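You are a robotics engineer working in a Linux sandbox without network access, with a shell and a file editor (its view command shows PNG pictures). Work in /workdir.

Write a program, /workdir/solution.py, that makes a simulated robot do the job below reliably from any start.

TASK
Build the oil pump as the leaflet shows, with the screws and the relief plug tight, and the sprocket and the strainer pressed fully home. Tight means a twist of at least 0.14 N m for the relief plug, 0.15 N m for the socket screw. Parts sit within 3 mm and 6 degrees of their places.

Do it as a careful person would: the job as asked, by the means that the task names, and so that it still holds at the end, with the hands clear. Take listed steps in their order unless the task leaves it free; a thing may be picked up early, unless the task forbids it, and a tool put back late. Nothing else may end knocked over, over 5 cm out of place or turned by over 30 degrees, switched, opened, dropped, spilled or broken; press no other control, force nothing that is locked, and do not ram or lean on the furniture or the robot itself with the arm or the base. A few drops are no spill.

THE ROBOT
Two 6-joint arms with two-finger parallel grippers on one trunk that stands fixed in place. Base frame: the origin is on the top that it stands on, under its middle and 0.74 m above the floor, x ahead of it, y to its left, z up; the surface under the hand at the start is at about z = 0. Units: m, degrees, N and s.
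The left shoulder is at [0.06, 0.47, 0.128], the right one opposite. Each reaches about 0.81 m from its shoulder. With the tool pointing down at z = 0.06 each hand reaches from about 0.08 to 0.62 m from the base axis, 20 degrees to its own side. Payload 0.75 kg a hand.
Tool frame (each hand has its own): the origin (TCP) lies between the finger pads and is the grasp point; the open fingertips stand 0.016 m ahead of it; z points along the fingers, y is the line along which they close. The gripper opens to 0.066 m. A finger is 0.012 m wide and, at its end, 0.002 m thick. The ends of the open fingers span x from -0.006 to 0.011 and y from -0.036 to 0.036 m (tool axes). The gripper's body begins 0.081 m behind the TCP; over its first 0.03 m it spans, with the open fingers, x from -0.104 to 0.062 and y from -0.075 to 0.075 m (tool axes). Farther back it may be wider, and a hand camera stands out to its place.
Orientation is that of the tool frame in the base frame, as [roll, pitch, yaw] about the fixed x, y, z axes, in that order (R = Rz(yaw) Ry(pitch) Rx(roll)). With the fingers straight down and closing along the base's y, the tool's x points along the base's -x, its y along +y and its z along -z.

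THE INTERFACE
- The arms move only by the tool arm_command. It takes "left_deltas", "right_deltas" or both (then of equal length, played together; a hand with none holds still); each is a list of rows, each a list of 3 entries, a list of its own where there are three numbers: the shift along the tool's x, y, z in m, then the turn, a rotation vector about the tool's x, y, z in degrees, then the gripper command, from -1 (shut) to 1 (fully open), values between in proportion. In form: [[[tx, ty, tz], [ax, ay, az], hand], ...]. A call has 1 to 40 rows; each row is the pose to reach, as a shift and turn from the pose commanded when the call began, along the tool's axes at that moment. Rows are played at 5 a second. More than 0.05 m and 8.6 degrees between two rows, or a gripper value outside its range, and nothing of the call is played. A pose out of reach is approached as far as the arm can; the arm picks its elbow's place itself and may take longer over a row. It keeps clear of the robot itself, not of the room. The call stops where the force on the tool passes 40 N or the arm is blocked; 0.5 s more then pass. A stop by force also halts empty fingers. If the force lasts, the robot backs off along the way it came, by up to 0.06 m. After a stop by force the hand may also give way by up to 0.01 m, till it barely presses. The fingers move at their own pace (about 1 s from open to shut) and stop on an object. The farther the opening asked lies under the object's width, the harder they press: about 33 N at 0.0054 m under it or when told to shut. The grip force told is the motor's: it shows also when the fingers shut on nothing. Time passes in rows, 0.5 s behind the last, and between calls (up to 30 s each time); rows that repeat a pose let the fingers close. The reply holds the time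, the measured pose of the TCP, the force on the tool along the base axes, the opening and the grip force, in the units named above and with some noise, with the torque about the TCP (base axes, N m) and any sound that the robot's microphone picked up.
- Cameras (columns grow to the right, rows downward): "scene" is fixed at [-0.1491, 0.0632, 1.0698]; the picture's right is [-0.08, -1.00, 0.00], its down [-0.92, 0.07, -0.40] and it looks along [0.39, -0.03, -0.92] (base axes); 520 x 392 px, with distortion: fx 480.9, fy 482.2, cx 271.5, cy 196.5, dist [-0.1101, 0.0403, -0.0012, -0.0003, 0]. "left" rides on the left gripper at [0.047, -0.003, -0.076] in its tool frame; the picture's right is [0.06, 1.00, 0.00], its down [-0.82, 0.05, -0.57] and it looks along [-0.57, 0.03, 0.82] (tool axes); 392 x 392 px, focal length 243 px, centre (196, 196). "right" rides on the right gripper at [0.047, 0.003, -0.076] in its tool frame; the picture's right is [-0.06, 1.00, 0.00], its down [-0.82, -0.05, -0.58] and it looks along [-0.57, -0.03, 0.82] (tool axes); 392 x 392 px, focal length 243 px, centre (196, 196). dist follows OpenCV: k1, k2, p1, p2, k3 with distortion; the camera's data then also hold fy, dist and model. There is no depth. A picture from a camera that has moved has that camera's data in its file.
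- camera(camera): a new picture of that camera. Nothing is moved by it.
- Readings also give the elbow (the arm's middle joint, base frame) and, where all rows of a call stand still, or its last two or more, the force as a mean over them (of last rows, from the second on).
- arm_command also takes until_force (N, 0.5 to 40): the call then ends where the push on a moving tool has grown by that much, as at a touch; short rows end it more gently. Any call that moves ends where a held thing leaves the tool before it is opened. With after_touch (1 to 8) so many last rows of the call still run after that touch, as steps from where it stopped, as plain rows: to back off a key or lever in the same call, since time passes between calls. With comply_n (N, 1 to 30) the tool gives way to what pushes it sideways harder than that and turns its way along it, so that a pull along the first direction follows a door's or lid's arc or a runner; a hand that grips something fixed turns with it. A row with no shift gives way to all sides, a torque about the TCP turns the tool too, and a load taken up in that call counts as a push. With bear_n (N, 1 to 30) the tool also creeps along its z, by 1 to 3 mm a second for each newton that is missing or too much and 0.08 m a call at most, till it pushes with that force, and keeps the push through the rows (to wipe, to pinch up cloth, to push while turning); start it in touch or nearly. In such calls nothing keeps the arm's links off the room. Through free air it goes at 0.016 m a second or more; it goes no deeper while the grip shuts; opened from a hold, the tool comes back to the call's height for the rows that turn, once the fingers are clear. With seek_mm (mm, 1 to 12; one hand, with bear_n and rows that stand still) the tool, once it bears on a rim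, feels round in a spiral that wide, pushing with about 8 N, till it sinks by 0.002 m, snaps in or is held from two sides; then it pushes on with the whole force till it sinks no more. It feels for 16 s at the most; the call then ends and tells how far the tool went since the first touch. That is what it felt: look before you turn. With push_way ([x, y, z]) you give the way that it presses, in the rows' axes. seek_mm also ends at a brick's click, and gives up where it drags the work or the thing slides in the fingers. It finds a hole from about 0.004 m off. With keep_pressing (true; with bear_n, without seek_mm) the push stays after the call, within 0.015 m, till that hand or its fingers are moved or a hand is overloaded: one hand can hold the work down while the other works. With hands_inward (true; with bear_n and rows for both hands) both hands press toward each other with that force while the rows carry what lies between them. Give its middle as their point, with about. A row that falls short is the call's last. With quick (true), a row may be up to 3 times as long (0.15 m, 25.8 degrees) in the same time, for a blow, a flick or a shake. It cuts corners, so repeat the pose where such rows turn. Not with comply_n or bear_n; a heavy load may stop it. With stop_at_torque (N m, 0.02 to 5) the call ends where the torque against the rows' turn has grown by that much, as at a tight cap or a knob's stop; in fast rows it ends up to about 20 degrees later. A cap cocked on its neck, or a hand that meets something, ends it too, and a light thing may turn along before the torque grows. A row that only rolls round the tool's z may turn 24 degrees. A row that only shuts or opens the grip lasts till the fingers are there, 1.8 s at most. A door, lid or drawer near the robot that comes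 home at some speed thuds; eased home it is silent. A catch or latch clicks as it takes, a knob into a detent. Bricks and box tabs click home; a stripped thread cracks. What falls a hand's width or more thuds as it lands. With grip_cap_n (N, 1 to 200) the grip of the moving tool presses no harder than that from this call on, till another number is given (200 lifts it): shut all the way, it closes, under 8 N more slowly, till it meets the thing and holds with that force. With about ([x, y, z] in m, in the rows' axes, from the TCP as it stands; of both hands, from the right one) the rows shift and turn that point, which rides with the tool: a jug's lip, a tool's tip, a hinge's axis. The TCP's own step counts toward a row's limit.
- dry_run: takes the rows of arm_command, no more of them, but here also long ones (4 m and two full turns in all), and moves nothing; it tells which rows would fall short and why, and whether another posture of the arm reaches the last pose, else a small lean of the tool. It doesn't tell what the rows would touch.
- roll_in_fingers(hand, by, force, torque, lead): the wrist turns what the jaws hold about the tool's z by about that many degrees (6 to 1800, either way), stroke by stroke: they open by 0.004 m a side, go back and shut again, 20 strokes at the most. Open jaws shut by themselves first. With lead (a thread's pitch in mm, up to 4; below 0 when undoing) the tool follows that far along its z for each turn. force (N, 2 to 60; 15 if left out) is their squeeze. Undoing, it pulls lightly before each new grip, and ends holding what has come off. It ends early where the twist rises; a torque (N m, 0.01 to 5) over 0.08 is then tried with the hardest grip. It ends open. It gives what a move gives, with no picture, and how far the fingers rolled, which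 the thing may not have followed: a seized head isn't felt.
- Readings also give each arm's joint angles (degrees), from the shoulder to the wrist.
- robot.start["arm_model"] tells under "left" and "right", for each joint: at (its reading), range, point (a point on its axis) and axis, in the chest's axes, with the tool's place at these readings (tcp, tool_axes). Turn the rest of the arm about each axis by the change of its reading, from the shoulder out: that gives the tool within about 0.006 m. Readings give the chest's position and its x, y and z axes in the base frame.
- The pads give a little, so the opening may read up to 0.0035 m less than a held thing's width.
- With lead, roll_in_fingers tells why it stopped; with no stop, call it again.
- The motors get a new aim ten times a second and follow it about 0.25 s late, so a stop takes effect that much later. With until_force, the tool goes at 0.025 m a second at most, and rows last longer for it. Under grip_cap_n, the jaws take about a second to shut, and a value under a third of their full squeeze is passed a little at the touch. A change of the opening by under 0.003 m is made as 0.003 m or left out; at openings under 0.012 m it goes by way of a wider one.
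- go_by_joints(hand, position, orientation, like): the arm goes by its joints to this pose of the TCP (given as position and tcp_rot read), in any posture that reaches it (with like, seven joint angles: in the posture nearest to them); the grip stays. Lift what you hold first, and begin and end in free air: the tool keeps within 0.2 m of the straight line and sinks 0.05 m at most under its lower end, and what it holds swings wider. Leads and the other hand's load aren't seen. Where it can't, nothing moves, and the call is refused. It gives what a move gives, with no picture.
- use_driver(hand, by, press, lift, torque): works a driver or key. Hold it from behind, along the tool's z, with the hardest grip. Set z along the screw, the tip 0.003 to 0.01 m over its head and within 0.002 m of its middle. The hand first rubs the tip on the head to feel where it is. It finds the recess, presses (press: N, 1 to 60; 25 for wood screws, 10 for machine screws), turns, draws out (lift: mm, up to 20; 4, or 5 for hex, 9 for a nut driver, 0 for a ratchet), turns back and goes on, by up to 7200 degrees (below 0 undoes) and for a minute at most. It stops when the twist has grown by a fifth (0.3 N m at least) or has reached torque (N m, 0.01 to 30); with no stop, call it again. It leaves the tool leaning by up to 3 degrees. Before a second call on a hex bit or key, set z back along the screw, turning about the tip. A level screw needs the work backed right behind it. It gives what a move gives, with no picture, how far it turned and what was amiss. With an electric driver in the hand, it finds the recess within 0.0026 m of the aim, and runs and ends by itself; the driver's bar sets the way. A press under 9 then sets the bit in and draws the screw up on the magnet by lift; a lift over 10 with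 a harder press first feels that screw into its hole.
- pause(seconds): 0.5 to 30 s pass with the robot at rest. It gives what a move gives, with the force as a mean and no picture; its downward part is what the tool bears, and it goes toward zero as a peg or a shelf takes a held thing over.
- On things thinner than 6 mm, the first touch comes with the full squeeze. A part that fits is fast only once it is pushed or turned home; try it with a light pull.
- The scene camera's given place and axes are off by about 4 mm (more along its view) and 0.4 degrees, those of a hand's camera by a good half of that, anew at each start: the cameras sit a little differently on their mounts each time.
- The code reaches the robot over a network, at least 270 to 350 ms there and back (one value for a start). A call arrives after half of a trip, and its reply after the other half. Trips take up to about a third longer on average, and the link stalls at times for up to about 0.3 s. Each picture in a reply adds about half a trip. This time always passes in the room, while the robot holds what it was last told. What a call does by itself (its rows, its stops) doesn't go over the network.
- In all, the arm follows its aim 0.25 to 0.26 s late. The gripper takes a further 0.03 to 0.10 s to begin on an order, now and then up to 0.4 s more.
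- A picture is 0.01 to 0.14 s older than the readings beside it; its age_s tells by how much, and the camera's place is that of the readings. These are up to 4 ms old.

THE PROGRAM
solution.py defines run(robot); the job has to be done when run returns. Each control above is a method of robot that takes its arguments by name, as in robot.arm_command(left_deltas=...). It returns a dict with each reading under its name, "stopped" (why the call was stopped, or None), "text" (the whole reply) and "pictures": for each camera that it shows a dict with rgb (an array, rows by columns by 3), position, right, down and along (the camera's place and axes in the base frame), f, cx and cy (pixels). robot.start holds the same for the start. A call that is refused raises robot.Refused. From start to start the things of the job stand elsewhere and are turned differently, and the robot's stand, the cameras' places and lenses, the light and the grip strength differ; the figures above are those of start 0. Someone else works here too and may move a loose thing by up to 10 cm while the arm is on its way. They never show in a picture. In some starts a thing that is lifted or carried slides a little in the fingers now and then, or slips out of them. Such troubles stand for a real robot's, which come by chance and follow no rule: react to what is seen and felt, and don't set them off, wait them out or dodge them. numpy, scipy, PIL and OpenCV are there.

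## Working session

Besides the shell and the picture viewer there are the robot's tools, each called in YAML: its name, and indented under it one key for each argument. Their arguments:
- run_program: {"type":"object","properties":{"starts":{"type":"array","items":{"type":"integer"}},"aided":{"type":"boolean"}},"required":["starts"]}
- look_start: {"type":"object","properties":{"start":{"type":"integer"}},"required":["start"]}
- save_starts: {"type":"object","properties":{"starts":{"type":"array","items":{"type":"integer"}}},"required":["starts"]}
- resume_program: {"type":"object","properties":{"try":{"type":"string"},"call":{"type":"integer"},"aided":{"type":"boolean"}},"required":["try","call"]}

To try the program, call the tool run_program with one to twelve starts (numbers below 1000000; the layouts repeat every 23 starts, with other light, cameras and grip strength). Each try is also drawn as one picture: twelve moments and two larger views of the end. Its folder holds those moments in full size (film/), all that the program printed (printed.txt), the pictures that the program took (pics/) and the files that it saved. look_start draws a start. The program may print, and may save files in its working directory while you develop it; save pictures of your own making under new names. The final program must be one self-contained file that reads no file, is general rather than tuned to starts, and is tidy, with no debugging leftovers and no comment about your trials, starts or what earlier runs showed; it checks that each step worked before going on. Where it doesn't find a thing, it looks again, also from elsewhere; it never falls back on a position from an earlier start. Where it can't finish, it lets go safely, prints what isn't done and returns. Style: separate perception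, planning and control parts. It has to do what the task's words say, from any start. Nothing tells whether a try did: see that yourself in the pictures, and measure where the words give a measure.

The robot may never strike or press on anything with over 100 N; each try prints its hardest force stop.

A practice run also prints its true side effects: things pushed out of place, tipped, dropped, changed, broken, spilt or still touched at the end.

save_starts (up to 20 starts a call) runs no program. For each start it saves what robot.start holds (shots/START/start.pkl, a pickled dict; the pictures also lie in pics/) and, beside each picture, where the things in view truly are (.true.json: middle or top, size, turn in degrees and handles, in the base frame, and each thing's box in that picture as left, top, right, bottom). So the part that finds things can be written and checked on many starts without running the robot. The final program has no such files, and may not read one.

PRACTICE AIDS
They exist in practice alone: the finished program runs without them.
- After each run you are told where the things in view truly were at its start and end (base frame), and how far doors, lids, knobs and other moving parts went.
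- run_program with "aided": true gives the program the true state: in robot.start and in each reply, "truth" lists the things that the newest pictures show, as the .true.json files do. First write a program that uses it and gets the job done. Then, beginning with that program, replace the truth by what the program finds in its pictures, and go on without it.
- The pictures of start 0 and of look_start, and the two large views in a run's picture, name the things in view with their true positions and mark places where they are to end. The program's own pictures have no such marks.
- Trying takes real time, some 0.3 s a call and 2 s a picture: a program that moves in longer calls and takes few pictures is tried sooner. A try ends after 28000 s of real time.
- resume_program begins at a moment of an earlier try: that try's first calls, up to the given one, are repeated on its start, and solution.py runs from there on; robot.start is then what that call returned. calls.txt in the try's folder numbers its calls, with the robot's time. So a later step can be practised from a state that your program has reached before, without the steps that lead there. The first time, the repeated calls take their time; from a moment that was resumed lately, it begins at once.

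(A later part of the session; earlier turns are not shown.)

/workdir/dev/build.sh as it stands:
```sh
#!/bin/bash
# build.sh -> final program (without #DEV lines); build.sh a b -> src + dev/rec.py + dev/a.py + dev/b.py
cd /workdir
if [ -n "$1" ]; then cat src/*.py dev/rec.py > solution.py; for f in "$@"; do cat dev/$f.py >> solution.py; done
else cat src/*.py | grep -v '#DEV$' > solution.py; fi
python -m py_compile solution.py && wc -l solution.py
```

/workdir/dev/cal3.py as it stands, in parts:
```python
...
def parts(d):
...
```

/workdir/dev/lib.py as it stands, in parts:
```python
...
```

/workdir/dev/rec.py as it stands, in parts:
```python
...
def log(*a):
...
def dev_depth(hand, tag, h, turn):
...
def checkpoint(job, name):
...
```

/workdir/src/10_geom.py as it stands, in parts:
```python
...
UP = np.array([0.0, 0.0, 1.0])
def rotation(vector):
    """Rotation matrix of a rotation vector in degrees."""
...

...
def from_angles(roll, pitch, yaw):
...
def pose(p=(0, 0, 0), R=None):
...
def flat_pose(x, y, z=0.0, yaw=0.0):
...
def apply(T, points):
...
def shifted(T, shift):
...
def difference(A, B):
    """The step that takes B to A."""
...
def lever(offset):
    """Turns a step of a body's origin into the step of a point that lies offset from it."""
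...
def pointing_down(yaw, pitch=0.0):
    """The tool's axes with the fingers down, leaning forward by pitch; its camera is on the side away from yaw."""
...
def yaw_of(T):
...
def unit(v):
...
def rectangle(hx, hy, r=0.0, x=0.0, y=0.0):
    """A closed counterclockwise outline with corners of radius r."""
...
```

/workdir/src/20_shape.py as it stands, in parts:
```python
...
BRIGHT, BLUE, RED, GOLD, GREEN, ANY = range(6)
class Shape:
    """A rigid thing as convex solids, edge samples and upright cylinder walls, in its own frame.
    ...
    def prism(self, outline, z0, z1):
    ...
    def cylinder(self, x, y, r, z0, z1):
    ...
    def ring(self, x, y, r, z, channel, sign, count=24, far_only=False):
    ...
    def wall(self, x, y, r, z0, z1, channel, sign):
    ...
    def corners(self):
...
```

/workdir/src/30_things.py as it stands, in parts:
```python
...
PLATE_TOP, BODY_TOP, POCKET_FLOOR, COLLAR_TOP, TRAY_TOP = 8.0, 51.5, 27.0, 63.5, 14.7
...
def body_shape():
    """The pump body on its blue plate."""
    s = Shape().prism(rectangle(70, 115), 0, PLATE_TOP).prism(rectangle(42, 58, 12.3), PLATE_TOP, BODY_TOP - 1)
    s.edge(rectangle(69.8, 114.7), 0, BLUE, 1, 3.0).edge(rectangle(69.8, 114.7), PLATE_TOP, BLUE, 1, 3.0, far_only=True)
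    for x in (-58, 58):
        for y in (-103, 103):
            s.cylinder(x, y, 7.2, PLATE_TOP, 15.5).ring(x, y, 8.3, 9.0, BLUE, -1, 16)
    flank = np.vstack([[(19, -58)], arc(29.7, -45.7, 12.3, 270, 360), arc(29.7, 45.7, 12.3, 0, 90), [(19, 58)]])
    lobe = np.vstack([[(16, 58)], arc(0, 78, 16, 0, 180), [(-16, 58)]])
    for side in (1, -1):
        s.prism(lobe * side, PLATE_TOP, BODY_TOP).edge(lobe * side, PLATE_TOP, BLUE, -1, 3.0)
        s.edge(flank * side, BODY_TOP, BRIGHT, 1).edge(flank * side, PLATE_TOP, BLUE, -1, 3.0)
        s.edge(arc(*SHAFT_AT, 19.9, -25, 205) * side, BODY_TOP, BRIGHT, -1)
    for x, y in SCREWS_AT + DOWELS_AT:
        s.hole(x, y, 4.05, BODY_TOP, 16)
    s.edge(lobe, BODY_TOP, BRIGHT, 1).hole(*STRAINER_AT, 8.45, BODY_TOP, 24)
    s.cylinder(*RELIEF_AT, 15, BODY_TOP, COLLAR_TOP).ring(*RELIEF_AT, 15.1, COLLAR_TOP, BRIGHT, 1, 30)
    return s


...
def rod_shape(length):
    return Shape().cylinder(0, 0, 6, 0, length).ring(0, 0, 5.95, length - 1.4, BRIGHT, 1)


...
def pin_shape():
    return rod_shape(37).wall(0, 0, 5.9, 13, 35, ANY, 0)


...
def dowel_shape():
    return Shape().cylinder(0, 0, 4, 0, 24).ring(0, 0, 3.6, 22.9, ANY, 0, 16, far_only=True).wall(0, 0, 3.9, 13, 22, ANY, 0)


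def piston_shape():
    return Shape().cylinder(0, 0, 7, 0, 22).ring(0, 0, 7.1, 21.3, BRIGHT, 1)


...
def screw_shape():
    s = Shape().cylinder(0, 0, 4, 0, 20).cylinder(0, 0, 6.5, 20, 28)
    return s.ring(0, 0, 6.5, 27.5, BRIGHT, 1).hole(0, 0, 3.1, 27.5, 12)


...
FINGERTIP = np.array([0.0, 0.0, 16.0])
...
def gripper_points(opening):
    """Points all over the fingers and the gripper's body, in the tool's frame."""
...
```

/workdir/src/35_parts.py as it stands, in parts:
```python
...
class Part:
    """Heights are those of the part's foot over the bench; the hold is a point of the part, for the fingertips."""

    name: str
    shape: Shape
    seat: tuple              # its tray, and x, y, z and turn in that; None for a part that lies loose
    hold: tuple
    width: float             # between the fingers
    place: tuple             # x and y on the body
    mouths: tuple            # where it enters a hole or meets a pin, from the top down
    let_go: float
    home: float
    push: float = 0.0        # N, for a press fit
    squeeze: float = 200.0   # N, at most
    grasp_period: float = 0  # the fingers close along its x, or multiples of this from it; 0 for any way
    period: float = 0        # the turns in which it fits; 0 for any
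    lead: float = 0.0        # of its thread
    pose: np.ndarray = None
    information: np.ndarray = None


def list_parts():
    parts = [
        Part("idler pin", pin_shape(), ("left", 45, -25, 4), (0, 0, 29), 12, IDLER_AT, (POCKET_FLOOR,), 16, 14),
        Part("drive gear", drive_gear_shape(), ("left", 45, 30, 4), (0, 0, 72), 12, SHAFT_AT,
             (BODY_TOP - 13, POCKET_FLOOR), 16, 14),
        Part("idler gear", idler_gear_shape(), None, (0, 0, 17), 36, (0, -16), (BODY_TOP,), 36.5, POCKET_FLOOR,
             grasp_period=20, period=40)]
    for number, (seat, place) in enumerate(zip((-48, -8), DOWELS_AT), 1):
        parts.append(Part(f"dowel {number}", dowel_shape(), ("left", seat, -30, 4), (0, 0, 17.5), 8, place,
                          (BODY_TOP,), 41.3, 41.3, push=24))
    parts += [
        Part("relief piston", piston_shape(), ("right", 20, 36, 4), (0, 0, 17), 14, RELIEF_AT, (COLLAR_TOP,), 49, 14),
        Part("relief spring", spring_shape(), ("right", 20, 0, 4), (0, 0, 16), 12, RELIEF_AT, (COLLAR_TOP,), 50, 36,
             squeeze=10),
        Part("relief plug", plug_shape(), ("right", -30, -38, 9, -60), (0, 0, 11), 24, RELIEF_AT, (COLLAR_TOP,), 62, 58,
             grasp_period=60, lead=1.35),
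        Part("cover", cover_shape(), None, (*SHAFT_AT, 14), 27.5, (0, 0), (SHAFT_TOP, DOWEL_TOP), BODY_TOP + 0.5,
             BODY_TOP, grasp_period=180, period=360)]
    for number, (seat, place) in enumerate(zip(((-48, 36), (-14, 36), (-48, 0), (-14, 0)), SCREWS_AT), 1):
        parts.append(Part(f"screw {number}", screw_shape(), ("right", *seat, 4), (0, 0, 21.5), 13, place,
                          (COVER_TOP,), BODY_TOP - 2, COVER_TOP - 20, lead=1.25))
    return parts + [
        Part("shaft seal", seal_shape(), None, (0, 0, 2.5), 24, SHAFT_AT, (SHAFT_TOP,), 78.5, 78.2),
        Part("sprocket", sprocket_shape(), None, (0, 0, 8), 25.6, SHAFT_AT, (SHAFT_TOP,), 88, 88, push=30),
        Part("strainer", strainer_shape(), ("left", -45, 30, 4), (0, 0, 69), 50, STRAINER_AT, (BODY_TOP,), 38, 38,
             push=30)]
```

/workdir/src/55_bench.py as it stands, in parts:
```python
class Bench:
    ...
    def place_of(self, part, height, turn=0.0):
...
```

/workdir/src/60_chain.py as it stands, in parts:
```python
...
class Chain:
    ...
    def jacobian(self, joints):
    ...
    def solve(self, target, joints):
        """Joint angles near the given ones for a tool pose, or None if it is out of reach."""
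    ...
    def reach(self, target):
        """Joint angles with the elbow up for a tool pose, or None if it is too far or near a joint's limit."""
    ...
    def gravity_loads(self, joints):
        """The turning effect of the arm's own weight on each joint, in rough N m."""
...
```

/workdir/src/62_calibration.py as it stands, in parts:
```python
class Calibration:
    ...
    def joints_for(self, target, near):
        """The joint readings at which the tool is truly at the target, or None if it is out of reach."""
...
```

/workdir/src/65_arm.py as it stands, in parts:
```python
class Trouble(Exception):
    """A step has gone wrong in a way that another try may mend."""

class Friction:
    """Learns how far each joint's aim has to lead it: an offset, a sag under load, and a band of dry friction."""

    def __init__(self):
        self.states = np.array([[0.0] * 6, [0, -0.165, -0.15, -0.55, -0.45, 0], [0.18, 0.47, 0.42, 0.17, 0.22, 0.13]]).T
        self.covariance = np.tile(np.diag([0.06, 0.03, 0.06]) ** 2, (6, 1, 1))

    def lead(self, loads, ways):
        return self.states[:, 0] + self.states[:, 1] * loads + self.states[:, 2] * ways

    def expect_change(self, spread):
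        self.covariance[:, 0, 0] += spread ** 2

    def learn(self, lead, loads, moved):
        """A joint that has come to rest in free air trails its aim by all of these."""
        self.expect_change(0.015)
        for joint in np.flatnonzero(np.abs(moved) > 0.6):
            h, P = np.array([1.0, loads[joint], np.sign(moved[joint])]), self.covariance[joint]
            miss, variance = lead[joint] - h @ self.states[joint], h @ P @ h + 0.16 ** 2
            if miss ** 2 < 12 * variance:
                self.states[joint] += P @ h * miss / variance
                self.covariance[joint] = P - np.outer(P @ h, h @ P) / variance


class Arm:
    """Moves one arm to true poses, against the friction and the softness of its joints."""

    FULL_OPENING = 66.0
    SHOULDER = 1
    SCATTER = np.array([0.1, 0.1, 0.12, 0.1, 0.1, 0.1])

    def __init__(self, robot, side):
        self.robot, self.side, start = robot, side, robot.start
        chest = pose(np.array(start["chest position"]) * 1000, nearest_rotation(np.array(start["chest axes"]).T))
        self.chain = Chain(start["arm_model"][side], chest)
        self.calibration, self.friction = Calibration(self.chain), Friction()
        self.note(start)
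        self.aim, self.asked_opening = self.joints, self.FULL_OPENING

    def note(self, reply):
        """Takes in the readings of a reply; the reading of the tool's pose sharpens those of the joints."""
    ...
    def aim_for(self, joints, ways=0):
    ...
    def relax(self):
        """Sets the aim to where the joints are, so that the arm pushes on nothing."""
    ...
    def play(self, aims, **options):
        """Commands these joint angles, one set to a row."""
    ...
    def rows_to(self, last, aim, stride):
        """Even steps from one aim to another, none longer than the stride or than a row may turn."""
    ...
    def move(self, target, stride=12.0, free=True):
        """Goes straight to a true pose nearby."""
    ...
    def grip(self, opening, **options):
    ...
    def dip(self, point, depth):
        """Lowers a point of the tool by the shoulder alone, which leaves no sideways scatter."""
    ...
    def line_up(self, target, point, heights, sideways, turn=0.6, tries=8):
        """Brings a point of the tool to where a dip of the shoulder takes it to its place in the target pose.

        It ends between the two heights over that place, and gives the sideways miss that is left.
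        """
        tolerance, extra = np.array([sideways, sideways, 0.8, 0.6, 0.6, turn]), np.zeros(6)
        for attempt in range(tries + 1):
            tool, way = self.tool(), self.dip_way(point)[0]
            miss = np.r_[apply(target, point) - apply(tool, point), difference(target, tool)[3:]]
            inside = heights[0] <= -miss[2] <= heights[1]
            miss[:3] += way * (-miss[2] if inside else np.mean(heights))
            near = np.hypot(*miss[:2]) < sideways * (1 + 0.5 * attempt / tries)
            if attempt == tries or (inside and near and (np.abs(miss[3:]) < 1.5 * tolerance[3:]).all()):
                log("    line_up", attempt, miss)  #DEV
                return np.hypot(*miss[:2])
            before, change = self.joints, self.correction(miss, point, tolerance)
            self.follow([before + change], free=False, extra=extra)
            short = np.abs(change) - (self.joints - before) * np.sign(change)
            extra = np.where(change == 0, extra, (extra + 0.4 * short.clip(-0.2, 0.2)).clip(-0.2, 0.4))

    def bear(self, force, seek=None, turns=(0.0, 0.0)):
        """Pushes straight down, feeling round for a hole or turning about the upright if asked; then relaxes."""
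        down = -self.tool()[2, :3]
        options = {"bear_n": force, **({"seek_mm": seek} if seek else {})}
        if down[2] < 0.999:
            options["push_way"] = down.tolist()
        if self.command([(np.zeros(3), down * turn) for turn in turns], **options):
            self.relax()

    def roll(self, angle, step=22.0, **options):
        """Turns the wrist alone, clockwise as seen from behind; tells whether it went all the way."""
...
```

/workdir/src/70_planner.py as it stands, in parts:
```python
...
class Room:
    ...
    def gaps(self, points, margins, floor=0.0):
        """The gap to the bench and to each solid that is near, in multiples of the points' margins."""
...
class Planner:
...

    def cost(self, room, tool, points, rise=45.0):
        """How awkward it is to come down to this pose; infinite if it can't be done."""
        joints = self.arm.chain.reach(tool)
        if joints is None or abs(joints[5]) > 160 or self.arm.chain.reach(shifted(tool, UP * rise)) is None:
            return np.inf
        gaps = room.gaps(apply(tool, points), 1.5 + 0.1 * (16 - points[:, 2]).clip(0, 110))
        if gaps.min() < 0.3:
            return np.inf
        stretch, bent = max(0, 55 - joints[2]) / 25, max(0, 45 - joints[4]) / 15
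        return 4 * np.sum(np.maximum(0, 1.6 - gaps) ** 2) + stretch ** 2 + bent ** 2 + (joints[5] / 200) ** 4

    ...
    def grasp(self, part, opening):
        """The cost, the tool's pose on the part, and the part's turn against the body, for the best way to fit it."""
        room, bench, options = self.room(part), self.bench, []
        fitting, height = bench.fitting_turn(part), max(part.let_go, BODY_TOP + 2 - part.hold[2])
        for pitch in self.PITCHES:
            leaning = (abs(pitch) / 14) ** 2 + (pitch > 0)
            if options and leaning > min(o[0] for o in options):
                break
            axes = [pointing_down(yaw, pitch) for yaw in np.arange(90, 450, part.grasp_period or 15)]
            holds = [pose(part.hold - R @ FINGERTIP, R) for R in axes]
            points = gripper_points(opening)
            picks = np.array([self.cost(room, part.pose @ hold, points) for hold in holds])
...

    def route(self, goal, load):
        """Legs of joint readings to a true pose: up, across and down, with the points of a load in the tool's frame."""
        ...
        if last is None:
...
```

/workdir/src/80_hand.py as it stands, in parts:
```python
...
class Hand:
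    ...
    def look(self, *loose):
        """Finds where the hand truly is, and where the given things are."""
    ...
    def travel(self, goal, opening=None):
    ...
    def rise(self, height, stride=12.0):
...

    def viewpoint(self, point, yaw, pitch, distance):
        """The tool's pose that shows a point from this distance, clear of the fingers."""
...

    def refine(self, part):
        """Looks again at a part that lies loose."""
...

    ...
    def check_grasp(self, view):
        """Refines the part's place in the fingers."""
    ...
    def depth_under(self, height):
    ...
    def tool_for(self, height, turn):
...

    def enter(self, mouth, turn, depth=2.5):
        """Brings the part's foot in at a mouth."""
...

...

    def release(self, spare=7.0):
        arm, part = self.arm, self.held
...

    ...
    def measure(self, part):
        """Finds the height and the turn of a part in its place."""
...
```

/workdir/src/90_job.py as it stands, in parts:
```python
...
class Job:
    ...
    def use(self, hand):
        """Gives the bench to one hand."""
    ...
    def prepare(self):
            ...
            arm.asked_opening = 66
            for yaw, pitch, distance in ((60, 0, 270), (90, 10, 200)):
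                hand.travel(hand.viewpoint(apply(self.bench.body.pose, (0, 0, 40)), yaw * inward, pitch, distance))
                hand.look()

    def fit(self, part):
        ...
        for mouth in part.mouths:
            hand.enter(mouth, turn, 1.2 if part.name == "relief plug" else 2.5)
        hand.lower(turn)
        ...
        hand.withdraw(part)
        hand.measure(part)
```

View /workdir/tmp/a.png

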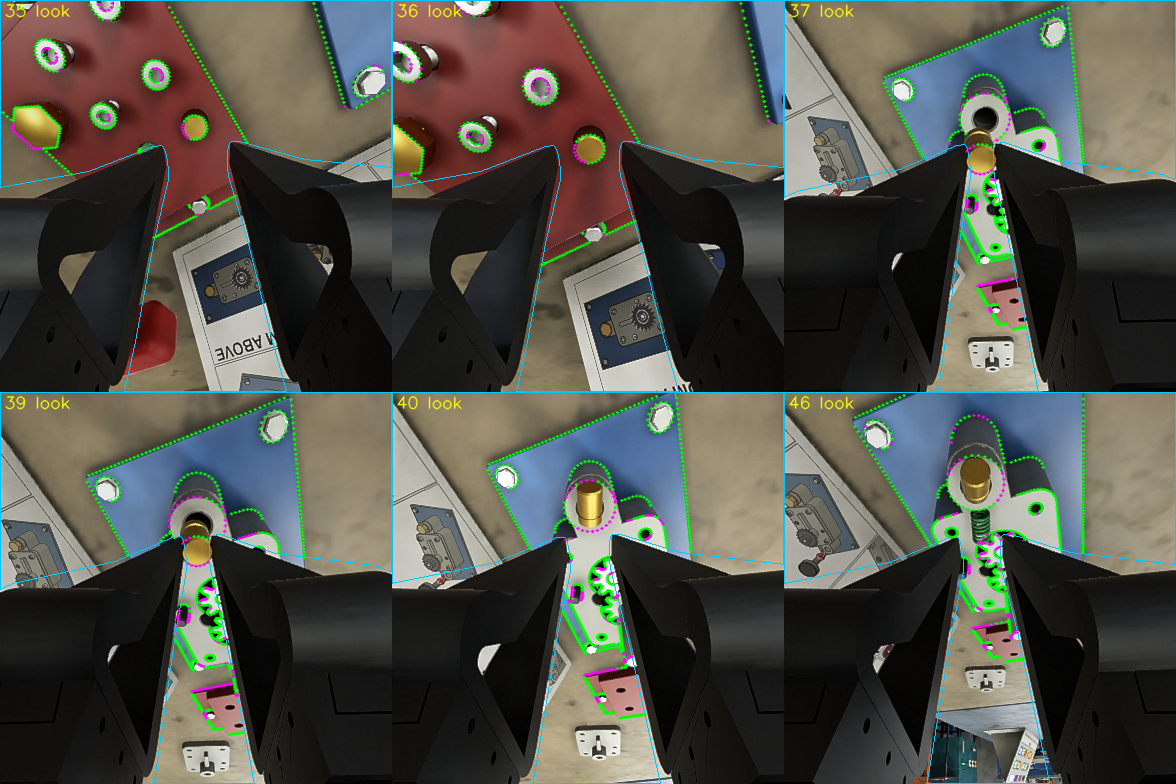

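```bash
cd /workdir && cat > dev/leads.py <<'E'
exec(open('dev/lib.py').read())
st,L=pickle.load(open(glob.glob(f'runs/{sys.argv[1]}*/rec.pkl')[0],'rb')); side=sys.argv[2]; lo,hi=map(int,sys.argv[3:5])
class R: start=st
a=Arm(R,side); C=None
for i,(n,kw,r) in enumerate(L,1):
    if n=='go_by_joints' and kw['hand']==side: C=pose(np.array(kw['position'])*1000,from_angles(*kw['orientation'])); a.note(r)
    elif n=='arm_command' and side+'_deltas' in kw and C is not None:
        rows=kw[side+'_deltas']; q0=a.joints; a.note(r)
        P=C@pose(np.array(rows[max(-2,-len(rows))][0])*1000,rotation(rows[max(-2,-len(rows))][1])); C=C@pose(np.array(rows[-1][0])*1000,rotation(rows[-1][1]))
        if lo<=i<=hi:
            c=a.aim_for(a.joints)
            print(i,len(rows),'moved',a.joints-q0,'push lead',a.chain.solve(P,a.joints)-c,'F',a.force, 'q2',a.joints[2].round())
E
python dev/leads.py 026_start3 right 177 216 | cut -c1-170
```

```text
178 24 moved [ 46.27  41.43 -12.98   0.35 -29.04  76.34] push lead [ 0.08  1.09  0.45  0.05 -0.69 -0.2 ] F [-2.4 -4.7 -1.4] q2 102.0
180 8 moved [-0.03  2.43  3.15 -0.08 -5.78 -0.1 ] push lead [ 0.28  0.96  0.35 -0.26 -0.43  0.16] F [-1.7 -3.3 -0.9] q2 105.0
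182 4 moved [ 0.02  0.04 -0.27  0.    0.04  0.01] push lead [ 0.19  1.08 -0.5  -0.03 -0.11 -0.05] F [-2.1 -5.4 -1.4] q2 105.0
183 4 moved [-0.01  0.17 -0.02 -0.   -0.13 -0.01] push lead [ 0.25  0.89  0.1  -0.02 -0.44 -0.04] F [-2.  -4.3 -1.8] q2 105.0
184 4 moved [ 0.14  0.06 -0.03 -0.09  0.06  0.25] push lead [ 0.16  0.92  0.12  0.06 -0.14 -0.29] F [-0.4 -0.6 -1.3] q2 105.0
185 4 moved [-0.04  0.05 -0.04 -0.01  0.1  -0.22] push lead [-0.03  0.97  0.12 -0.02 -0.18 -0.06] F [-2.3 -2.4 -0.9] q2 105.0
186 4 moved [-0.14  0.01  0.03  0.05 -0.14 -0.38] push lead [ 0.07  1.06  0.05  0.21 -0.4   0.19] F [1.  3.8 0.1] q2 105.0
187 4 moved [-0.   -0.02  0.05  0.06 -0.03 -0.02] push lead [ 0.37  1.14  0.03 -0.09 -0.04  0.35] F [1.  2.4 0.2] q2 105.0
188 4 moved [ 0.19  0.05  0.05 -0.   -0.06  0.39] push lead [ 0.23  1.05  0.03 -0.03 -0.01 -0.05] F [ 1.1  2.4 -1.4] q2 105.0
189 4 moved [-0.13  0.1  -0.02  0.16  0.07 -0.41] push lead [ 0.06  0.93  0.1  -0.19 -0.14  0.37] F [-0.8  0.9 -1.7] q2 105.0
190 6 moved [-0.02  0.5   0.33 -0.21 -1.13  0.15] push lead [ 0.23  0.9   0.81 -0.21 -0.7   0.33] F [0.5 0.2 0.2] q2 105.0
191 4 moved [-0.    0.42 -0.14  0.29  0.46  0.06] push lead [-0.07  0.67  0.25  0.16 -0.08 -0.27] F [-0.1  0.6 -0.5] q2 105.0
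192 4 moved [-0.04  0.02 -0.05 -0.03  0.07 -0.15] push lead [-0.02  0.82  0.16  0.01 -0.61 -0.17] F [-1.8 -3.9 -1.9] q2 105.0
193 4 moved [-0.02 -0.06  0.04 -0.01 -0.22 -0.01] push lead [-0.05  1.    0.07  0.31 -0.39 -0.28] F [-0.6  0.5 -1.1] q2 105.0
194 4 moved [-0.03  0.13 -0.03  0.21  0.04 -0.23] push lead [-0.03  0.92  0.14  0.19 -0.14 -0.12] F [-0.4 -2.  -1.7] q2 105.0
195 4 moved [ 0.01  0.18 -0.03 -0.33  0.17  0.29] push lead [ 0.32  0.83  0.13 -0.42 -0.26  0.41] F [ 0.5  2.9 -0.7] q2 105.0
196 2 moved [ 0.03 -0.01  0.04 -0.09 -0.31  0.05] push lead [ 0.15  0.08  0.09 -0.1   0.04  0.23] F [ 2.   5.2 -0.3] q2 105.0
198 8 moved [-0.05 -1.5  -1.08 -0.2   2.56 -0.07] push lead [-0.03 -0.73 -0.43  0.16  0.43  0.05] F [ 0.8  4.1 -1.2] q2 104.0
199 8 moved [ 0.03 -2.15 -2.05 -0.11  4.23  0.03] push lead [-0.11 -0.69 -0.43  0.09  0.36 -0.08] F [ 1.5  2.9 -1.5] q2 102.0
200 24 moved [  7.56  17.89 -38.37   0.29  20.05 -97.11] push lead [ 0.41  0.86 -0.62  0.02  0.44  0.04] F [ -2.8 -10.3  -3.6] q2 64.0
202 10 moved [ 0.27  0.27  3.64 -0.01 -4.13  0.2 ] push lead [ 0.21  1.21 -0.09 -0.13 -0.09  0.06] F [ -2.9 -11.5  -3. ] q2 67.0
204 4 moved [ 0.03  0.15  0.08 -0.05 -0.85  0.42] push lead [ 0.01  0.79 -0.06  0.03  0.1   0.03] F [0.6 3.5 1. ] q2 67.0
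205 4 moved [-0.01  0.04  0.24 -0.01  0.33 -0.4 ] push lead [ 0.05  0.77 -0.22 -0.02  0.33  0.16] F [-1.3 -2.7 -0.9] q2 68.0
206 4 moved [ 0.   -0.03  0.26  0.02 -0.49  0.36] push lead [ 0.04  0.76 -0.24 -0.04 -0.04  0.2 ] F [-1.  -2.3 -2.6] q2 68.0
207 4 moved [-0.02 -0.    0.11  0.01 -0.28 -0.02] push lead [ 0.07  0.71 -0.09 -0.03  0.25  0.23] F [1.6 3.9 0.5] q2 68.0
208 4 moved [-0.04  0.06  0.06  0.01  0.22  0.21] push lead [ 0.08  0.66 -0.05 -0.04  0.17  0.41] F [0.1 2.5 0. ] q2 68.0
209 5 moved [ 0.01  0.73 -1.52  0.14  1.34 -0.83] push lead [ 0.04  0.72 -0.23  0.12  0.12 -0.13] F [ 1.2  3.3 -1.1] q2 66.0
210 4 moved [ 0.03  0.01 -0.01 -0.    0.16 -0.44] push lead [ 0.01  0.84  0.03 -0.02  0.16 -0.08] F [-0.8 -3.5 -1.8] q2 66.0
211 4 moved [-0.04  0.12 -0.33 -0.06  0.38  0.55] push lead [ 0.08  0.73  0.35 -0.22 -0.41  0.13] F [-2.3 -6.2 -2.7] q2 66.0
212 7 moved [ 0.01  0.4  -0.05 -0.03  0.01 -0.06] push lead [ 0.03  0.99  0.08  0.   -0.04  0.07] F [-1.9 -5.8 -1.1] q2 66.0
213 2 moved [-0.07 -0.05  1.7   0.2  -2.38  0.29] push lead [ 0.11  0.6  -1.62 -0.2   2.34 -0.22] F [ -5.1 -12.5  11.6] q2 68.0
215 7 moved [ 0.16 -0.54  0.97 -0.42 -1.27  0.03] push lead [ 0.18  1.03  0.66 -0.13 -0.22 -0.06] F [1.1 6.4 5.1] q2 69.0
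```

```bash
cd /workdir && cat > dev/leads2.py <<'E'
exec(open('dev/lib.py').read())
def collect(path,side):
    st,L=pickle.load(open(path,'rb'))
    class R: start=st
    a=Arm(R,side); C=None; out=[]
    for i,(n,kw,r) in enumerate(L,1):
        if n=='go_by_joints' and kw['hand']==side: C=pose(np.array(kw['position'])*1000,from_angles(*kw['orientation'])); a.note(r)
        elif n=='arm_command' and side+'_deltas' in kw and C is not None:
            rows=kw[side+'_deltas']; q0=a.joints; a.note(r); f=lambda k:C@pose(np.array(rows[k][0])*1000,rotation(rows[k][1]))
            if len(rows)>3 and 'bear_n' not in kw and not r['stopped']:
                P=a.chain.solve(f(-2),a.joints); E=a.chain.solve(f(-1),a.joints)
                out.append((a.joints-q0,P-a.joints,np.sign(P-E),a.chain.gravity_loads(a.joints),np.full(6,len(rows))))
            C=f(-1)
    return np.array(out)
if __name__=='__main__':
  for path in sorted(sum((glob.glob(f'runs/{x}*/rec.pkl') for x in sys.argv[1:]),[])):
    for side in ('left','right'):
        D=collect(path,side)
        if len(D)<15: continue
        print(path,side,len(D))
        for j in range(6):
            s=''
            for lo,hi in ((0.25,1.0),(1.0,999)):
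                m=(np.abs(D[:,0,j])>lo)&(np.abs(D[:,0,j])<hi)&(np.sign(D[:,0,j])==D[:,2,j])
                if m.sum()<5: s+=' '*46; continue
                ld=D[m,3,j]; y=D[m,1,j]-Friction().states[j,1]*ld; A=np.c_[np.ones(m.sum()),D[m,2,j]]
                c=np.linalg.lstsq(A,y,rcond=None)[0]; res=y-A@c
                s+=f' n{m.sum():3d} off {c[0]:5.2f} band {c[1]:5.2f} mad {1.48*np.median(np.abs(res)):.2f} ld{ld.mean():5.1f} |'
            print('  ',j,s)
E
python dev/leads2.py 026
```

```text
runs/026_start3/rec.pkl left 101
   0  n 11 off -0.05 band  0.06 mad 0.14 ld  0.0 | n 11 off -0.06 band -0.03 mad 0.33 ld  0.0 |
   1  n 11 off  0.30 band  0.30 mad 0.42 ld  4.6 | n 42 off -0.03 band  0.48 mad 0.30 ld  3.5 |
   2                                                n 44 off  0.03 band  0.48 mad 0.19 ld  3.1 |
   3  n 21 off  0.01 band  0.13 mad 0.17 ld  0.0 | n  8 off -0.00 band  0.14 mad 0.15 ld -0.0 |
   4  n  6 off -0.14 band  0.03 mad 0.16 ld  0.1 | n 41 off  0.01 band  0.17 mad 0.19 ld  0.1 |
   5  n 26 off -0.05 band  0.08 mad 0.23 ld  0.0 | n 17 off -0.05 band -0.00 mad 0.19 ld  0.0 |
runs/026_start3/rec.pkl right 101
   0  n 12 off -0.46 band  0.33 mad 0.52 ld  0.0 | n  8 off -0.10 band  0.15 mad 0.18 ld  0.0 |
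   1  n 20 off  0.64 band  0.48 mad 0.32 ld  7.0 | n 23 off  0.01 band  0.62 mad 0.24 ld  5.2 |
   2  n 18 off  0.63 band  0.22 mad 0.25 ld  3.3 | n 29 off  0.18 band  0.43 mad 0.42 ld  3.3 |
   3  n 35 off -0.31 band  0.12 mad 0.34 ld -0.0 | n 12 off -0.07 band  0.12 mad 0.18 ld -0.0 |
   4  n 25 off -0.00 band  0.19 mad 0.37 ld  0.1 | n 33 off  0.03 band  0.25 mad 0.30 ld  0.1 |
   5  n 37 off  0.02 band  0.05 mad 0.13 ld  0.0 | n 18 off  0.02 band  0.04 mad 0.20 ld  0.0 |
runs/026_start8/rec.pkl left 95
   0  n  7 off  0.02 band -0.02 mad 0.07 ld  0.0 | n 10 off  0.05 band  0.04 mad 0.14 ld  0.0 |
   1  n 10 off  0.36 band  0.36 mad 0.33 ld  5.5 | n 41 off  0.01 band  0.53 mad 0.22 ld  4.1 |
   2                                                n 44 off  0.02 band  0.42 mad 0.15 ld  3.1 |
   3  n  7 off -0.04 band -0.00 mad 0.07 ld -0.0 | n  7 off  0.03 band  0.07 mad 0.14 ld -0.0 |
   4  n 14 off -0.01 band  0.08 mad 0.11 ld  0.0 | n 43 off  0.03 band  0.15 mad 0.13 ld  0.0 |
   5  n 23 off  0.01 band  0.10 mad 0.21 ld  0.0 | n 14 off  0.01 band  0.11 mad 0.18 ld  0.0 |
runs/026_start8/rec.pkl right 48
   0                                                n  7 off  0.01 band  0.09 mad 0.18 ld  0.0 |
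   1  n  7 off -0.08 band  0.82 mad 0.17 ld  5.8 | n 24 off  0.00 band  0.62 mad 0.14 ld  4.6 |
   2                                                n 26 off  0.08 band  0.42 mad 0.15 ld  3.1 |
   3  n 11 off -0.03 band  0.13 mad 0.12 ld  0.0 | n 11 off  0.01 band  0.20 mad 0.08 ld  0.0 |
   4  n  5 off -0.13 band  0.07 mad 0.07 ld  0.1 | n 29 off -0.03 band  0.25 mad 0.10 ld  0.0 |
   5  n  9 off  0.08 band  0.17 mad 0.15 ld  0.0 | n 16 off  0.03 band  0.24 mad 0.08 ld  0.0 |
```

```bash
cd /workdir && python - <<'E'
def sub(f,a,b,cnt=1):
    s=open(f).read(); assert a in s,(f,a); open(f,'w').write(s.replace(a,b,cnt))
def block(f,a,b,new):
    s=open(f).read(); i=s.index(a); j=s.index(b,i); open(f,'w').write(s[:i]+new+s[j:])
block('src/65_arm.py','class Friction:','class Arm:','''class Friction:
    """Learns how far each joint's aim has to lead it: for its sag, and for a dry friction that grows with its load."""

    def __init__(self):
        self.states = np.array([[0.0] * 6, [0, -0.165, -0.15, -0.55, -0.45, 0],
                                [0.11, 0.14, 0.12, 0.13, 0.17, 0.12], [0, 0.105, 0.1, 0.3, 0.3, 0]]).T
        self.covariance = np.tile(np.diag([0.06, 0.03, 0.08, 0.025]) ** 2, (6, 1, 1))

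    @staticmethod
    def causes(loads, ways):
        return np.c_[np.ones(6), loads, ways * np.ones(6), ways * np.abs(loads)]

    def lead(self, loads, ways):
        return (self.states * self.causes(loads, ways)).sum(1)

    def expect_change(self, spread):
        self.covariance[:, 0, 0] += spread ** 2

    def learn(self, lead, loads, moved):
        """A joint that has come to rest in free air trails its aim by all of these."""
        self.expect_change(0.015)
        causes = self.causes(loads, np.sign(moved))
        for joint in np.flatnonzero(np.abs(moved) > 0.6):
            h, P = causes[joint], self.covariance[joint]
            miss = lead[joint] - h @ self.states[joint]
            variance = h @ P @ h + max(0.17, abs(miss) / 2) ** 2
            self.states[joint] += P @ h * miss / variance
            self.covariance[joint] = P - np.outer(P @ h, h @ P) / variance


''')
sub('src/65_arm.py','''0.1, 0.1, 0.1])

    def __init__(self, robot, side):''','''0.1, 0.1, 0.1])
    STIFFNESS = np.radians([43, 255, 275, 12, 100, 10])

    def __init__(self, robot, side):''')
sub('src/65_arm.py','(extra + 0.4 * short.clip(-0.2, 0.2)).clip(-0.2, 0.4)','(extra + 0.5 * short.clip(-0.25, 0.25)).clip(-0.3, 0.6)')
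sub('src/65_arm.py','''    def bear(self, force''','''    def press(self, target, force, point):
        """Goes on to a true pose with a push straight down; each joint is led by as much as it will give."""
        goal = self.calibration.joints_for(target, self.joints)
        J = lever(target[:3, :3] @ point)[:3] @ self.chain.jacobian(goal)
        give = np.degrees(J.T @ (-force * UP)) / 1000 / self.STIFFNESS
        aim = self.aim_for(goal, 0.5 * np.clip((goal - self.joints) / 0.3, -1, 1)) + give
        self.play(self.rows_to(self.aim, aim, 5.0) + [aim] * 3)

    def ease(self):
        """Takes a push back by degrees."""
        self.play(self.rows_to(self.aim, self.aim_for(self.joints), 10.0))

    def bear(self, force''')
# pocket in the body, foot rings
sub('src/30_things.py','''.prism(rectangle(42, 58, 12.3), PLATE_TOP, BODY_TOP - 1)
''','''.prism(rectangle(42, 58, 12.3), PLATE_TOP, POCKET_FLOOR)
''')
sub('src/30_things.py','''        s.prism(lobe * side, PLATE_TOP, BODY_TOP).edge''','''        s.prism(flank * side, PLATE_TOP, BODY_TOP - 1).prism(rectangle(19, 11, y=47) * side, PLATE_TOP, BODY_TOP - 1)
        s.prism(lobe * side, PLATE_TOP, BODY_TOP).edge''')
sub('src/30_things.py','''.ring(0, 0, 5.95, length - 1.4, BRIGHT, 1)''','''.ring(0, 0, 5.95, length - 1.4, BRIGHT, 1).ring(0, 0, 5.9, 0.7, ANY, 0)''')
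sub('src/30_things.py','''    return Shape().cylinder(0, 0, 4, 0, 24).ring(0, 0, 3.6, 22.9, ANY, 0, 16, far_only=True).wall(0, 0, 3.9, 13, 22, ANY, 0)''',
'''    s = Shape().cylinder(0, 0, 4, 0, 24).wall(0, 0, 3.9, 3, 22, ANY, 0)
    return s.ring(0, 0, 3.6, 22.9, ANY, 0, 16, far_only=True).ring(0, 0, 3.9, 0.7, ANY, 0, 16)''')
sub('src/30_things.py','''.ring(0, 0, 7.1, 21.3, BRIGHT, 1)''','''.ring(0, 0, 7.1, 21.3, BRIGHT, 1).ring(0, 0, 7, 0.5, ANY, 0)''')
sub('src/30_things.py','''cylinder(0, 0, 6.5, 20, 28)
''','''cylinder(0, 0, 6.5, 20, 28).ring(0, 0, 3.9, 0.7, ANY, 0, 16)
''')
sub('src/30_things.py',".wall(0, 0, 5.9, 13, 35, ANY, 0)",".wall(0, 0, 5.9, 3, 35, ANY, 0)")
sub('src/35_parts.py','''    squeeze: float = 200.0''','''    pressed_at: tuple = None  # the opening of the fingers that press it home, and the height that they bear on
    squeeze: float = 200.0''')
sub('src/35_parts.py','41.3, 41.3, push=24)','41.3, 41.3, push=30, pressed_at=(0, 24))')
sub('src/35_parts.py','88, 88, push=30)','88, 88, push=34, pressed_at=(32, 6))')
sub('src/35_parts.py','push=30)]','push=34, pressed_at=(24, 80))]')
sub('src/70_planner.py','''            leaning = (abs(pitch) / 14) ** 2 + (pitch > 0)''','''            leaning = (abs(pitch) / 14) ** 2 * (4 if part.push else 1) + (pitch > 0)''')
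sub('src/70_planner.py','''    def route(self, goal, load):''','''    def upright_over(self, point, opening, *without):
        """The cost and the pose of the least awkward way to have the fingertips straight down at a point."""
        tools = [pose(point + FINGERTIP, pointing_down(yaw)) for yaw in range(0, 360, 15)]
        cost, best = self.best(self.room(*without), tools, opening)
        return cost, tools[best]

    def stroke(self, part, point, opening):
        """The upright pose from which the wrist can turn farthest round a part, and how far that is."""
        chain, room, points = self.arm.chain, self.room(part), gripper_points(opening)
        middle = next((T for T in (pose(point + FINGERTIP, pointing_down(yaw)) for yaw in (0, 120)) if chain.reach(T) is not None), None)
        if middle is None:
            return None, 0
        angles = np.arange(-165, 166, 5) - chain.reach(middle) @ chain.clockwise
        tools = [middle @ flat_pose(0, 0, 0, angle) for angle in angles]
        margins = 1.0 + 0.03 * (16 - points[:, 2])
        free = [room.gaps(apply(tool, points), margins).min() > 1 for tool in tools]
        log("    stroke", "".join(".#"[not f] for f in free))  #DEV
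        runs = [list(run) for is_free, run in itertools.groupby(range(len(free)), free.__getitem__) if is_free]
        longest = max(runs, key=len, default=[0])
        return tools[longest[0]], angles[longest[-1]] - angles[longest[0]]

    def view(self, point, mount, distance, yaw):
        """A pose from which the camera shows a point from this distance, facing about the given way."""
        room, points, options = self.room(), gripper_points(Arm.FULL_OPENING), []
        for turn, pitch in itertools.product((0, 20, -20, 40, -40, 65, -65, 90, -90), (0, 12, -12, 24)):
            camera = pose(R=pointing_down(yaw + turn, pitch)) @ mount
            tool = pose(point - unit(camera[:3, :3] @ (0, -0.15, 1)) * distance - camera[:3, 3], pointing_down(yaw + turn, pitch))
            options.append((self.cost(room, tool, points, 10, 25) + (turn / 40) ** 2 + (pitch / 20) ** 2, tool))
        cost, tool = min(options, key=lambda option: option[0])
        return tool if np.isfinite(cost) else None

    def route(self, goal, load):''')
sub('src/70_planner.py','rise=45.0):','rise=45.0, margin=1.5):')
sub('src/70_planner.py','1.5 + 0.1 * (16','margin + 0.1 * (16')
block('src/80_hand.py','    def viewpoint(','    def refine(','')
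block('src/80_hand.py','    def enter(','    def release(','''    def enter(self, mouth, turn, depth=2.2):
        """Brings the part's foot in at a mouth."""
        arm, part = self.arm, self.held
        for attempt in range(4):
            arm.move(self.tool_for(mouth + 3, turn), 6.0, free=mouth == part.mouths[0] and not attempt)
            view = self.look()[0]
            if mouth == part.mouths[0]:
                self.check_grasp(view)
            foot = apply(self.grasp, (*part.hold[:2], 0))
            arm.line_up(self.tool_for(mouth, turn), foot, (1.2, 3.5), 0.35, 0.5 if part.period else 3.0)
            arm.dip(foot, 5.5 - self.depth_under(mouth))
            dev_depth(self, "dipped", mouth, turn)  #DEV
            if abs(self.depth_under(mouth) - 0.3) > 0.9 and self.depth_under(mouth) < depth:
                arm.dip(foot, 7.0 - self.depth_under(mouth))
                dev_depth(self, "dipped again", mouth, turn)  #DEV
            if self.depth_under(mouth) < depth:
                arm.bear(6, seek=3)
                dev_depth(self, "sought", mouth, turn)  #DEV
            if self.depth_under(mouth) >= depth:
                return
        raise Trouble(f"the {part.name} doesn't go in")

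    def lower(self, turn):
        """Takes a part that has entered down to where it is let go."""
        arm, part = self.arm, self.held
        target, foot = self.tool_for(part.let_go, turn), self.grasp[:3, 3]
        arm.move(target, 4.0, free=False)
        dev_depth(self, "lowered", part.let_go, turn)  #DEV
        for force in (4, 8, 13, 18, 23) if part.push else (4, 8):
            if self.depth_under(part.let_go) > (-0.3 if part.push else -1.5):
                break
            arm.press(target, force, foot)
            dev_depth(self, f"pressed {force}", part.let_go, turn)  #DEV
        arm.ease()
        if self.depth_under(part.let_go) < -4:
            raise Trouble(f"the {part.name} sticks")

    def press_home(self, part):
        """Presses a part down with the fingertips; gives how far above its home it stays."""
        arm, (opening, height) = self.arm, part.pressed_at
        point = self.bench.place_of(part, part.home + height)[:3, 3]
        cost, tool = self.planner.upright_over(point, opening, part)
        top = part.shape.corners()[:, 2].max()
        self.travel(shifted(tool, UP * (top - height + 30)))
        arm.grip(opening, grip_cap_n=200)
        self.look()
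        arm.move(shifted(tool, UP * 9), 6.0)
        arm.line_up(shifted(tool, UP * 2), FINGERTIP, (4, 8), 0.6, 3.0, 5)
        for force in (6, 14, 22, 28, part.push):
            arm.press(tool, force, FINGERTIP)
            log("  tips", force, difference(arm.tool(), tool), "F", arm.force)  #DEV
        left = arm.tool()[2, 3] - tool[2, 3]
        arm.ease()
        arm.move(shifted(tool, UP * (top - height + 30)), 8.0)
        return left

    def turn_down(self, part):
        """Runs a threaded part down with the fingers, stroke by stroke, and tightens it."""
        arm, bench = self.arm, self.bench
        height, opening = part.let_go, part.width * (1.16 if part.grasp_period else 1) + 6

        def grip_point():
            return bench.place_of(part, max(height + part.hold[2], part.home + part.hold[2] + 0.5))[:3, 3]

        start, span = self.planner.stroke(part, bench.place_of(part, part.home + part.hold[2] + 1)[:3, 3], opening)
        if part.grasp_period:
            ahead = (yaw_of(start @ pose(R=pointing_down(0))) + 90 - yaw_of(part.pose)) % part.grasp_period
            start, span = start @ flat_pose(0, 0, 0, ahead), (span - ahead) // part.grasp_period * part.grasp_period
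        log("  turning", part.name, span)  #DEV
        tool = pose(grip_point() + FINGERTIP, start[:3, :3])
        self.travel(shifted(tool, UP * 45), opening)
        self.look()
        arm.move(shifted(tool, UP * 12))
        self.look()
        arm.move(tool, 6.0)
        for stroke in range(16):
            tool = pose(grip_point() + FINGERTIP, start[:3, :3])
            arm.line_up(tool, FINGERTIP, (-0.5, 1.2), 0.9, 3.0, 4)
            arm.grip(0, grip_cap_n=200)
            before = arm.joints
            whole = arm.roll(span, stop_at_torque=0.1)
            turned = (arm.joints - before) @ arm.chain.clockwise
            height -= turned / 360 * part.lead
            log("  stroke", turned, "open", arm.opening, "twist", arm.twist, "joints", arm.joints - before, "z", height)  #DEV
            if not whole:
                for k in range(8):
                    before = arm.joints
                    arm.roll(3.0, 1.5)
                    log("     step", (arm.joints - before) @ arm.chain.clockwise, "twist", arm.twist, "open", arm.opening)  #DEV
                    if arm.twist > 0.42:
                        break
                arm.relax()
            arm.grip(opening)
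            part.pose = bench.place_of(part, height)
            self.measure(part)
            if not whole:
                break
            arm.roll(-turned)
        self.rise(45)

''')
block('src/90_job.py','                hand.travel(hand.viewpoint','                hand.look()','''                point = apply(self.bench.body.pose, (0, 0, 40))
                hand.travel(hand.planner.view(point, hand.eye.mount, distance, yaw * inward))
''')
sub('src/90_job.py','for yaw, pitch, distance in ((60, 0, 270), (90, 10, 200)):','for yaw, distance in ((50, 270), (95, 200)):')
sub('src/90_job.py','1.2 if part.name == "relief plug" else 2.5','1.2 if part.name == "relief plug" else 2.2')
sub('src/90_job.py','''        hand.measure(part)
''','''        hand.measure(part)
        if part.push:
            self.use(self.hands[0])
            log("left over home", self.hands[0].press_home(part))  #DEV
            self.hands[0].measure(part)

    def tighten(self, part):
        self.use(self.hands[0])
        self.hands[0].turn_down(part)
''')
E
cat > dev/e1.py <<'E'
def experiment(robot):
    job = Job(robot); job.prepare(); checkpoint(job, 'prep')
    for part in job.bench.parts[:13]:
        job.fit(part); checkpoint(job, part.name)
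        if part.name == 'relief plug': job.tighten(part); checkpoint(job, 'plug tight')
E
dev/build.sh e1
```

```text
1655 solution.py
```

run_program:
  starts: [10,3,8]
  aided: true

```text
start 10: the program ran to its end; ended at 543 s after 280 calls; force stops 0; side effects: none; picture: runs/027_start10/film.png
truly, at the start (base frame, m): idler pin middle [0.3, 0.295, 0.023], turned -90.0 degrees; drive gear middle [0.3, 0.349, 0.05], turned -90.0 degrees; idler gear middle [0.25, 0.49, 0.012], turned -119.0 degrees; relief piston middle [0.275, -0.104, 0.015], turned -90.0 degrees; relief spring middle [0.275, -0.14, 0.015], turned -90.0 degrees; pump cover middle [0.359, 0.479, 0.014], turned -105.0 degrees; shaft seal middle [0.049, -0.214, 0.005], turned -100.0 degrees; relief plug middle [0.225, -0.178, 0.019], turned -90.0 degrees; chain sprocket middle [0.368, -0.254, 0.009], turned -99.0 degrees; oil strainer middle [0.21, 0.35, 0.044], turned -90.0 degrees; socket screw middle [0.207, -0.14, 0.018], turned -90.0 degrees; socket screw middle [0.207, -0.104, 0.018], turned -90.0 degrees; socket screw middle [0.241, -0.14, 0.018], turned -90.0 degrees; socket screw middle [0.241, -0.104, 0.018], turned -90.0 degrees; hex key middle [0.307, -0.178, 0.07], turned -90.0 degrees; leaflet middle [0.526, 0.022, 0.133], turned -91.0 degrees
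truly, at the end (base frame, m): idler pin middle [0.255, 0.079, 0.033], turned -93.0 degrees; drive gear middle [0.255, 0.111, 0.06], turned -120.0 degrees; idler gear middle [0.255, 0.079, 0.04], turned 140.0 degrees; pump cover middle [0.359, 0.479, 0.014], turned -105.0 degrees; shaft seal middle [0.049, -0.214, 0.005], turned -100.0 degrees; dowel middle [0.286, 0.079, 0.053], turned -105.0 degrees; dowel middle [0.224, 0.111, 0.053], turned 0.0 degrees; relief plug middle [0.255, 0.017, 0.072], turned -90.0 degrees; chain sprocket middle [0.368, -0.254, 0.009], turned -99.0 degrees; oil strainer middle [0.21, 0.35, 0.044], turned -90.0 degrees; socket screw middle [0.207, -0.14, 0.018], turned -90.0 degrees; socket screw middle [0.207, -0.104, 0.018], turned -90.0 degrees; socket screw middle [0.241, -0.14, 0.018], turned -90.0 degrees; socket screw middle [0.241, -0.104, 0.018], turned -90.0 degrees; hex key middle [0.307, -0.178, 0.07], turned -90.0 degrees; leaflet middle [0.526, 0.022, 0.133], turned -91.0 degrees
55, in experiment
    if part.name == 'relief plug': job.tighten(part); checkpoint(job, 'plug tight')
                                   ~~~~~~~~~~~^^^^^^
  File "solution.py", line 1580, in tighten
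    self.use(self.hands[0])
    ~~~~~~~~^^^^^^^^^^^^^^^
  File "solution.py", line 1533, in use
    self.active.travel(self.rest_pose(self.active))
    ~~~~~~~~~~~~~~~~~~^^^^^^^^^^^^^^^^^^^^^^^^^^^^^
  File "solution.py", line 1329, in travel
    self.arm.follow(*self.planner.route(goal, load))
                     ~~~~~~~~~~~~~~~~~~^^^^^^^^^^^^
  File "solution.py", line 1284, in route
    raise Trouble(f"the {arm.side} arm finds no free way")
<run_path>.Trouble: the right arm finds no free way

start 3: the program ran to its end; ended at 583 s after 275 calls; force stops 0; side effects: none; picture: runs/027_start3/film.png
truly, at the start (base frame, m): drive gear middle [0.25, 0.349, 0.05], turned -90.0 degrees; relief piston middle [0.225, -0.104, 0.015], turned -90.0 degrees; relief spring middle [0.225, -0.14, 0.015], turned -90.0 degrees; pump cover middle [0.338, 0.475, 0.014], turned -105.0 degrees; shaft seal middle [0.082, -0.259, 0.005], turned -81.0 degrees; relief plug middle [0.175, -0.178, 0.019], turned -90.0 degrees; chain sprocket middle [0.243, -0.317, 0.009], turned -93.0 degrees; oil strainer middle [0.16, 0.35, 0.044], turned -90.0 degrees; socket screw middle [0.157, -0.14, 0.018], turned -90.0 degrees; socket screw middle [0.157, -0.104, 0.018], turned -90.0 degrees; socket screw middle [0.191, -0.14, 0.018], turned -90.0 degrees; socket screw middle [0.191, -0.104, 0.018], turned -90.0 degrees; leaflet middle [0.405, 0.022, 0.133], turned -88.0 degrees; hex key middle [0.257, -0.178, 0.07], turned -90.0 degrees
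truly, at the end (base frame, m): idler pin middle [0.205, 0.079, 0.033], turned -103.0 degrees; drive gear middle [0.205, 0.111, 0.06], turned -133.0 degrees; idler gear middle [0.205, 0.078, 0.04], turned -126.0 degrees; pump cover middle [0.338, 0.475, 0.014], turned -105.0 degrees; shaft seal middle [0.082, -0.259, 0.005], turned -81.0 degrees; dowel middle [0.236, 0.079, 0.053], turned -91.0 degrees; dowel middle [0.174, 0.111, 0.053], turned -9.0 degrees; relief plug middle [0.205, 0.017, 0.072], turned 135.0 degrees; chain sprocket middle [0.243, -0.317, 0.009], turned -93.0 degrees; oil strainer middle [0.16, 0.35, 0.044], turned -90.0 degrees; socket screw middle [0.157, -0.14, 0.018], turned -90.0 degrees; socket screw middle [0.157, -0.104, 0.018], turned -90.0 degrees; socket screw middle [0.191, -0.14, 0.018], turned -90.0 degrees; socket screw middle [0.191, -0.104, 0.018], turned -90.0 degrees; leaflet middle [0.405, 0.022, 0.133], turned -88.0 degrees; hex key middle [0.257, -0.178, 0.07], turned -90.0 degrees
55, in experiment
    if part.name == 'relief plug': job.tighten(part); checkpoint(job, 'plug tight')
                                   ~~~~~~~~~~~^^^^^^
  File "solution.py", line 1580, in tighten
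    self.use(self.hands[0])
    ~~~~~~~~^^^^^^^^^^^^^^^
  File "solution.py", line 1533, in use
    self.active.travel(self.rest_pose(self.active))
    ~~~~~~~~~~~~~~~~~~^^^^^^^^^^^^^^^^^^^^^^^^^^^^^
  File "solution.py", line 1329, in travel
    self.arm.follow(*self.planner.route(goal, load))
                     ~~~~~~~~~~~~~~~~~~^^^^^^^^^^^^
  File "solution.py", line 1284, in route
    raise Trouble(f"the {arm.side} arm finds no free way")
<run_path>.Trouble: the right arm finds no free way

start 8: the program ran to its end; ended at 558 s after 266 calls; force stops 0; side effects: none; picture: runs/027_start8/film.png
truly, at the start (base frame, m): idler pin middle [0.25, 0.245, 0.023], turned -90.0 degrees; drive gear middle [0.25, 0.3, 0.05], turned -90.0 degrees; idler gear middle [0.013, 0.303, 0.012], turned -94.0 degrees; relief piston middle [0.225, -0.154, 0.015], turned -90.0 degrees; relief spring middle [0.225, -0.19, 0.015], turned -90.0 degrees; pump cover middle [0.257, 0.43, 0.014], turned -87.0 degrees; shaft seal middle [0.017, -0.243, 0.005], turned -68.0 degrees; relief plug middle [0.175, -0.228, 0.019], turned -90.0 degrees; chain sprocket middle [0.069, -0.326, 0.009], turned -73.0 degrees; oil strainer middle [0.16, 0.3, 0.044], turned -90.0 degrees; hex key middle [0.257, -0.228, 0.07], turned -90.0 degrees; leaflet middle [0.416, 0.068, 0.133], turned -83.0 degrees
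truly, at the end (base frame, m): idler pin middle [0.205, 0.029, 0.033], turned -104.0 degrees; drive gear middle [0.205, 0.061, 0.06], turned -119.0 degrees; idler gear middle [0.205, 0.028, 0.04], turned -60.0 degrees; pump cover middle [0.257, 0.43, 0.014], turned -87.0 degrees; shaft seal middle [0.017, -0.243, 0.005], turned -68.0 degrees; dowel middle [0.236, 0.029, 0.053], turned -91.0 degrees; dowel middle [0.174, 0.061, 0.053], turned -8.0 degrees; relief plug middle [0.205, -0.033, 0.072], turned -165.0 degrees; chain sprocket middle [0.069, -0.326, 0.009], turned -73.0 degrees; oil strainer middle [0.16, 0.3, 0.044], turned -90.0 degrees; hex key middle [0.257, -0.228, 0.07], turned -90.0 degrees; leaflet middle [0.416, 0.068, 0.133], turned -83.0 degrees
riment
    if part.name == 'relief plug': job.tighten(part); checkpoint(job, 'plug tight')
                                   ~~~~~~~~~~~^^^^^^
  File "solution.py", line 1581, in tighten
    self.hands[0].turn_down(part)
    ~~~~~~~~~~~~~~~~~~~~~~~^^^^^^
  File "solution.py", line 1464, in turn_down
    self.travel(shifted(tool, UP * 45), opening)
    ~~~~~~~~~~~^^^^^^^^^^^^^^^^^^^^^^^^^^^^^^^^^
  File "solution.py", line 1329, in travel
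    self.arm.follow(*self.planner.route(goal, load))
                     ~~~~~~~~~~~~~~~~~~^^^^^^^^^^^^
  File "solution.py", line 1284, in route
    raise Trouble(f"the {arm.side} arm finds no free way")
<run_path>.Trouble: the left arm finds no free way
```

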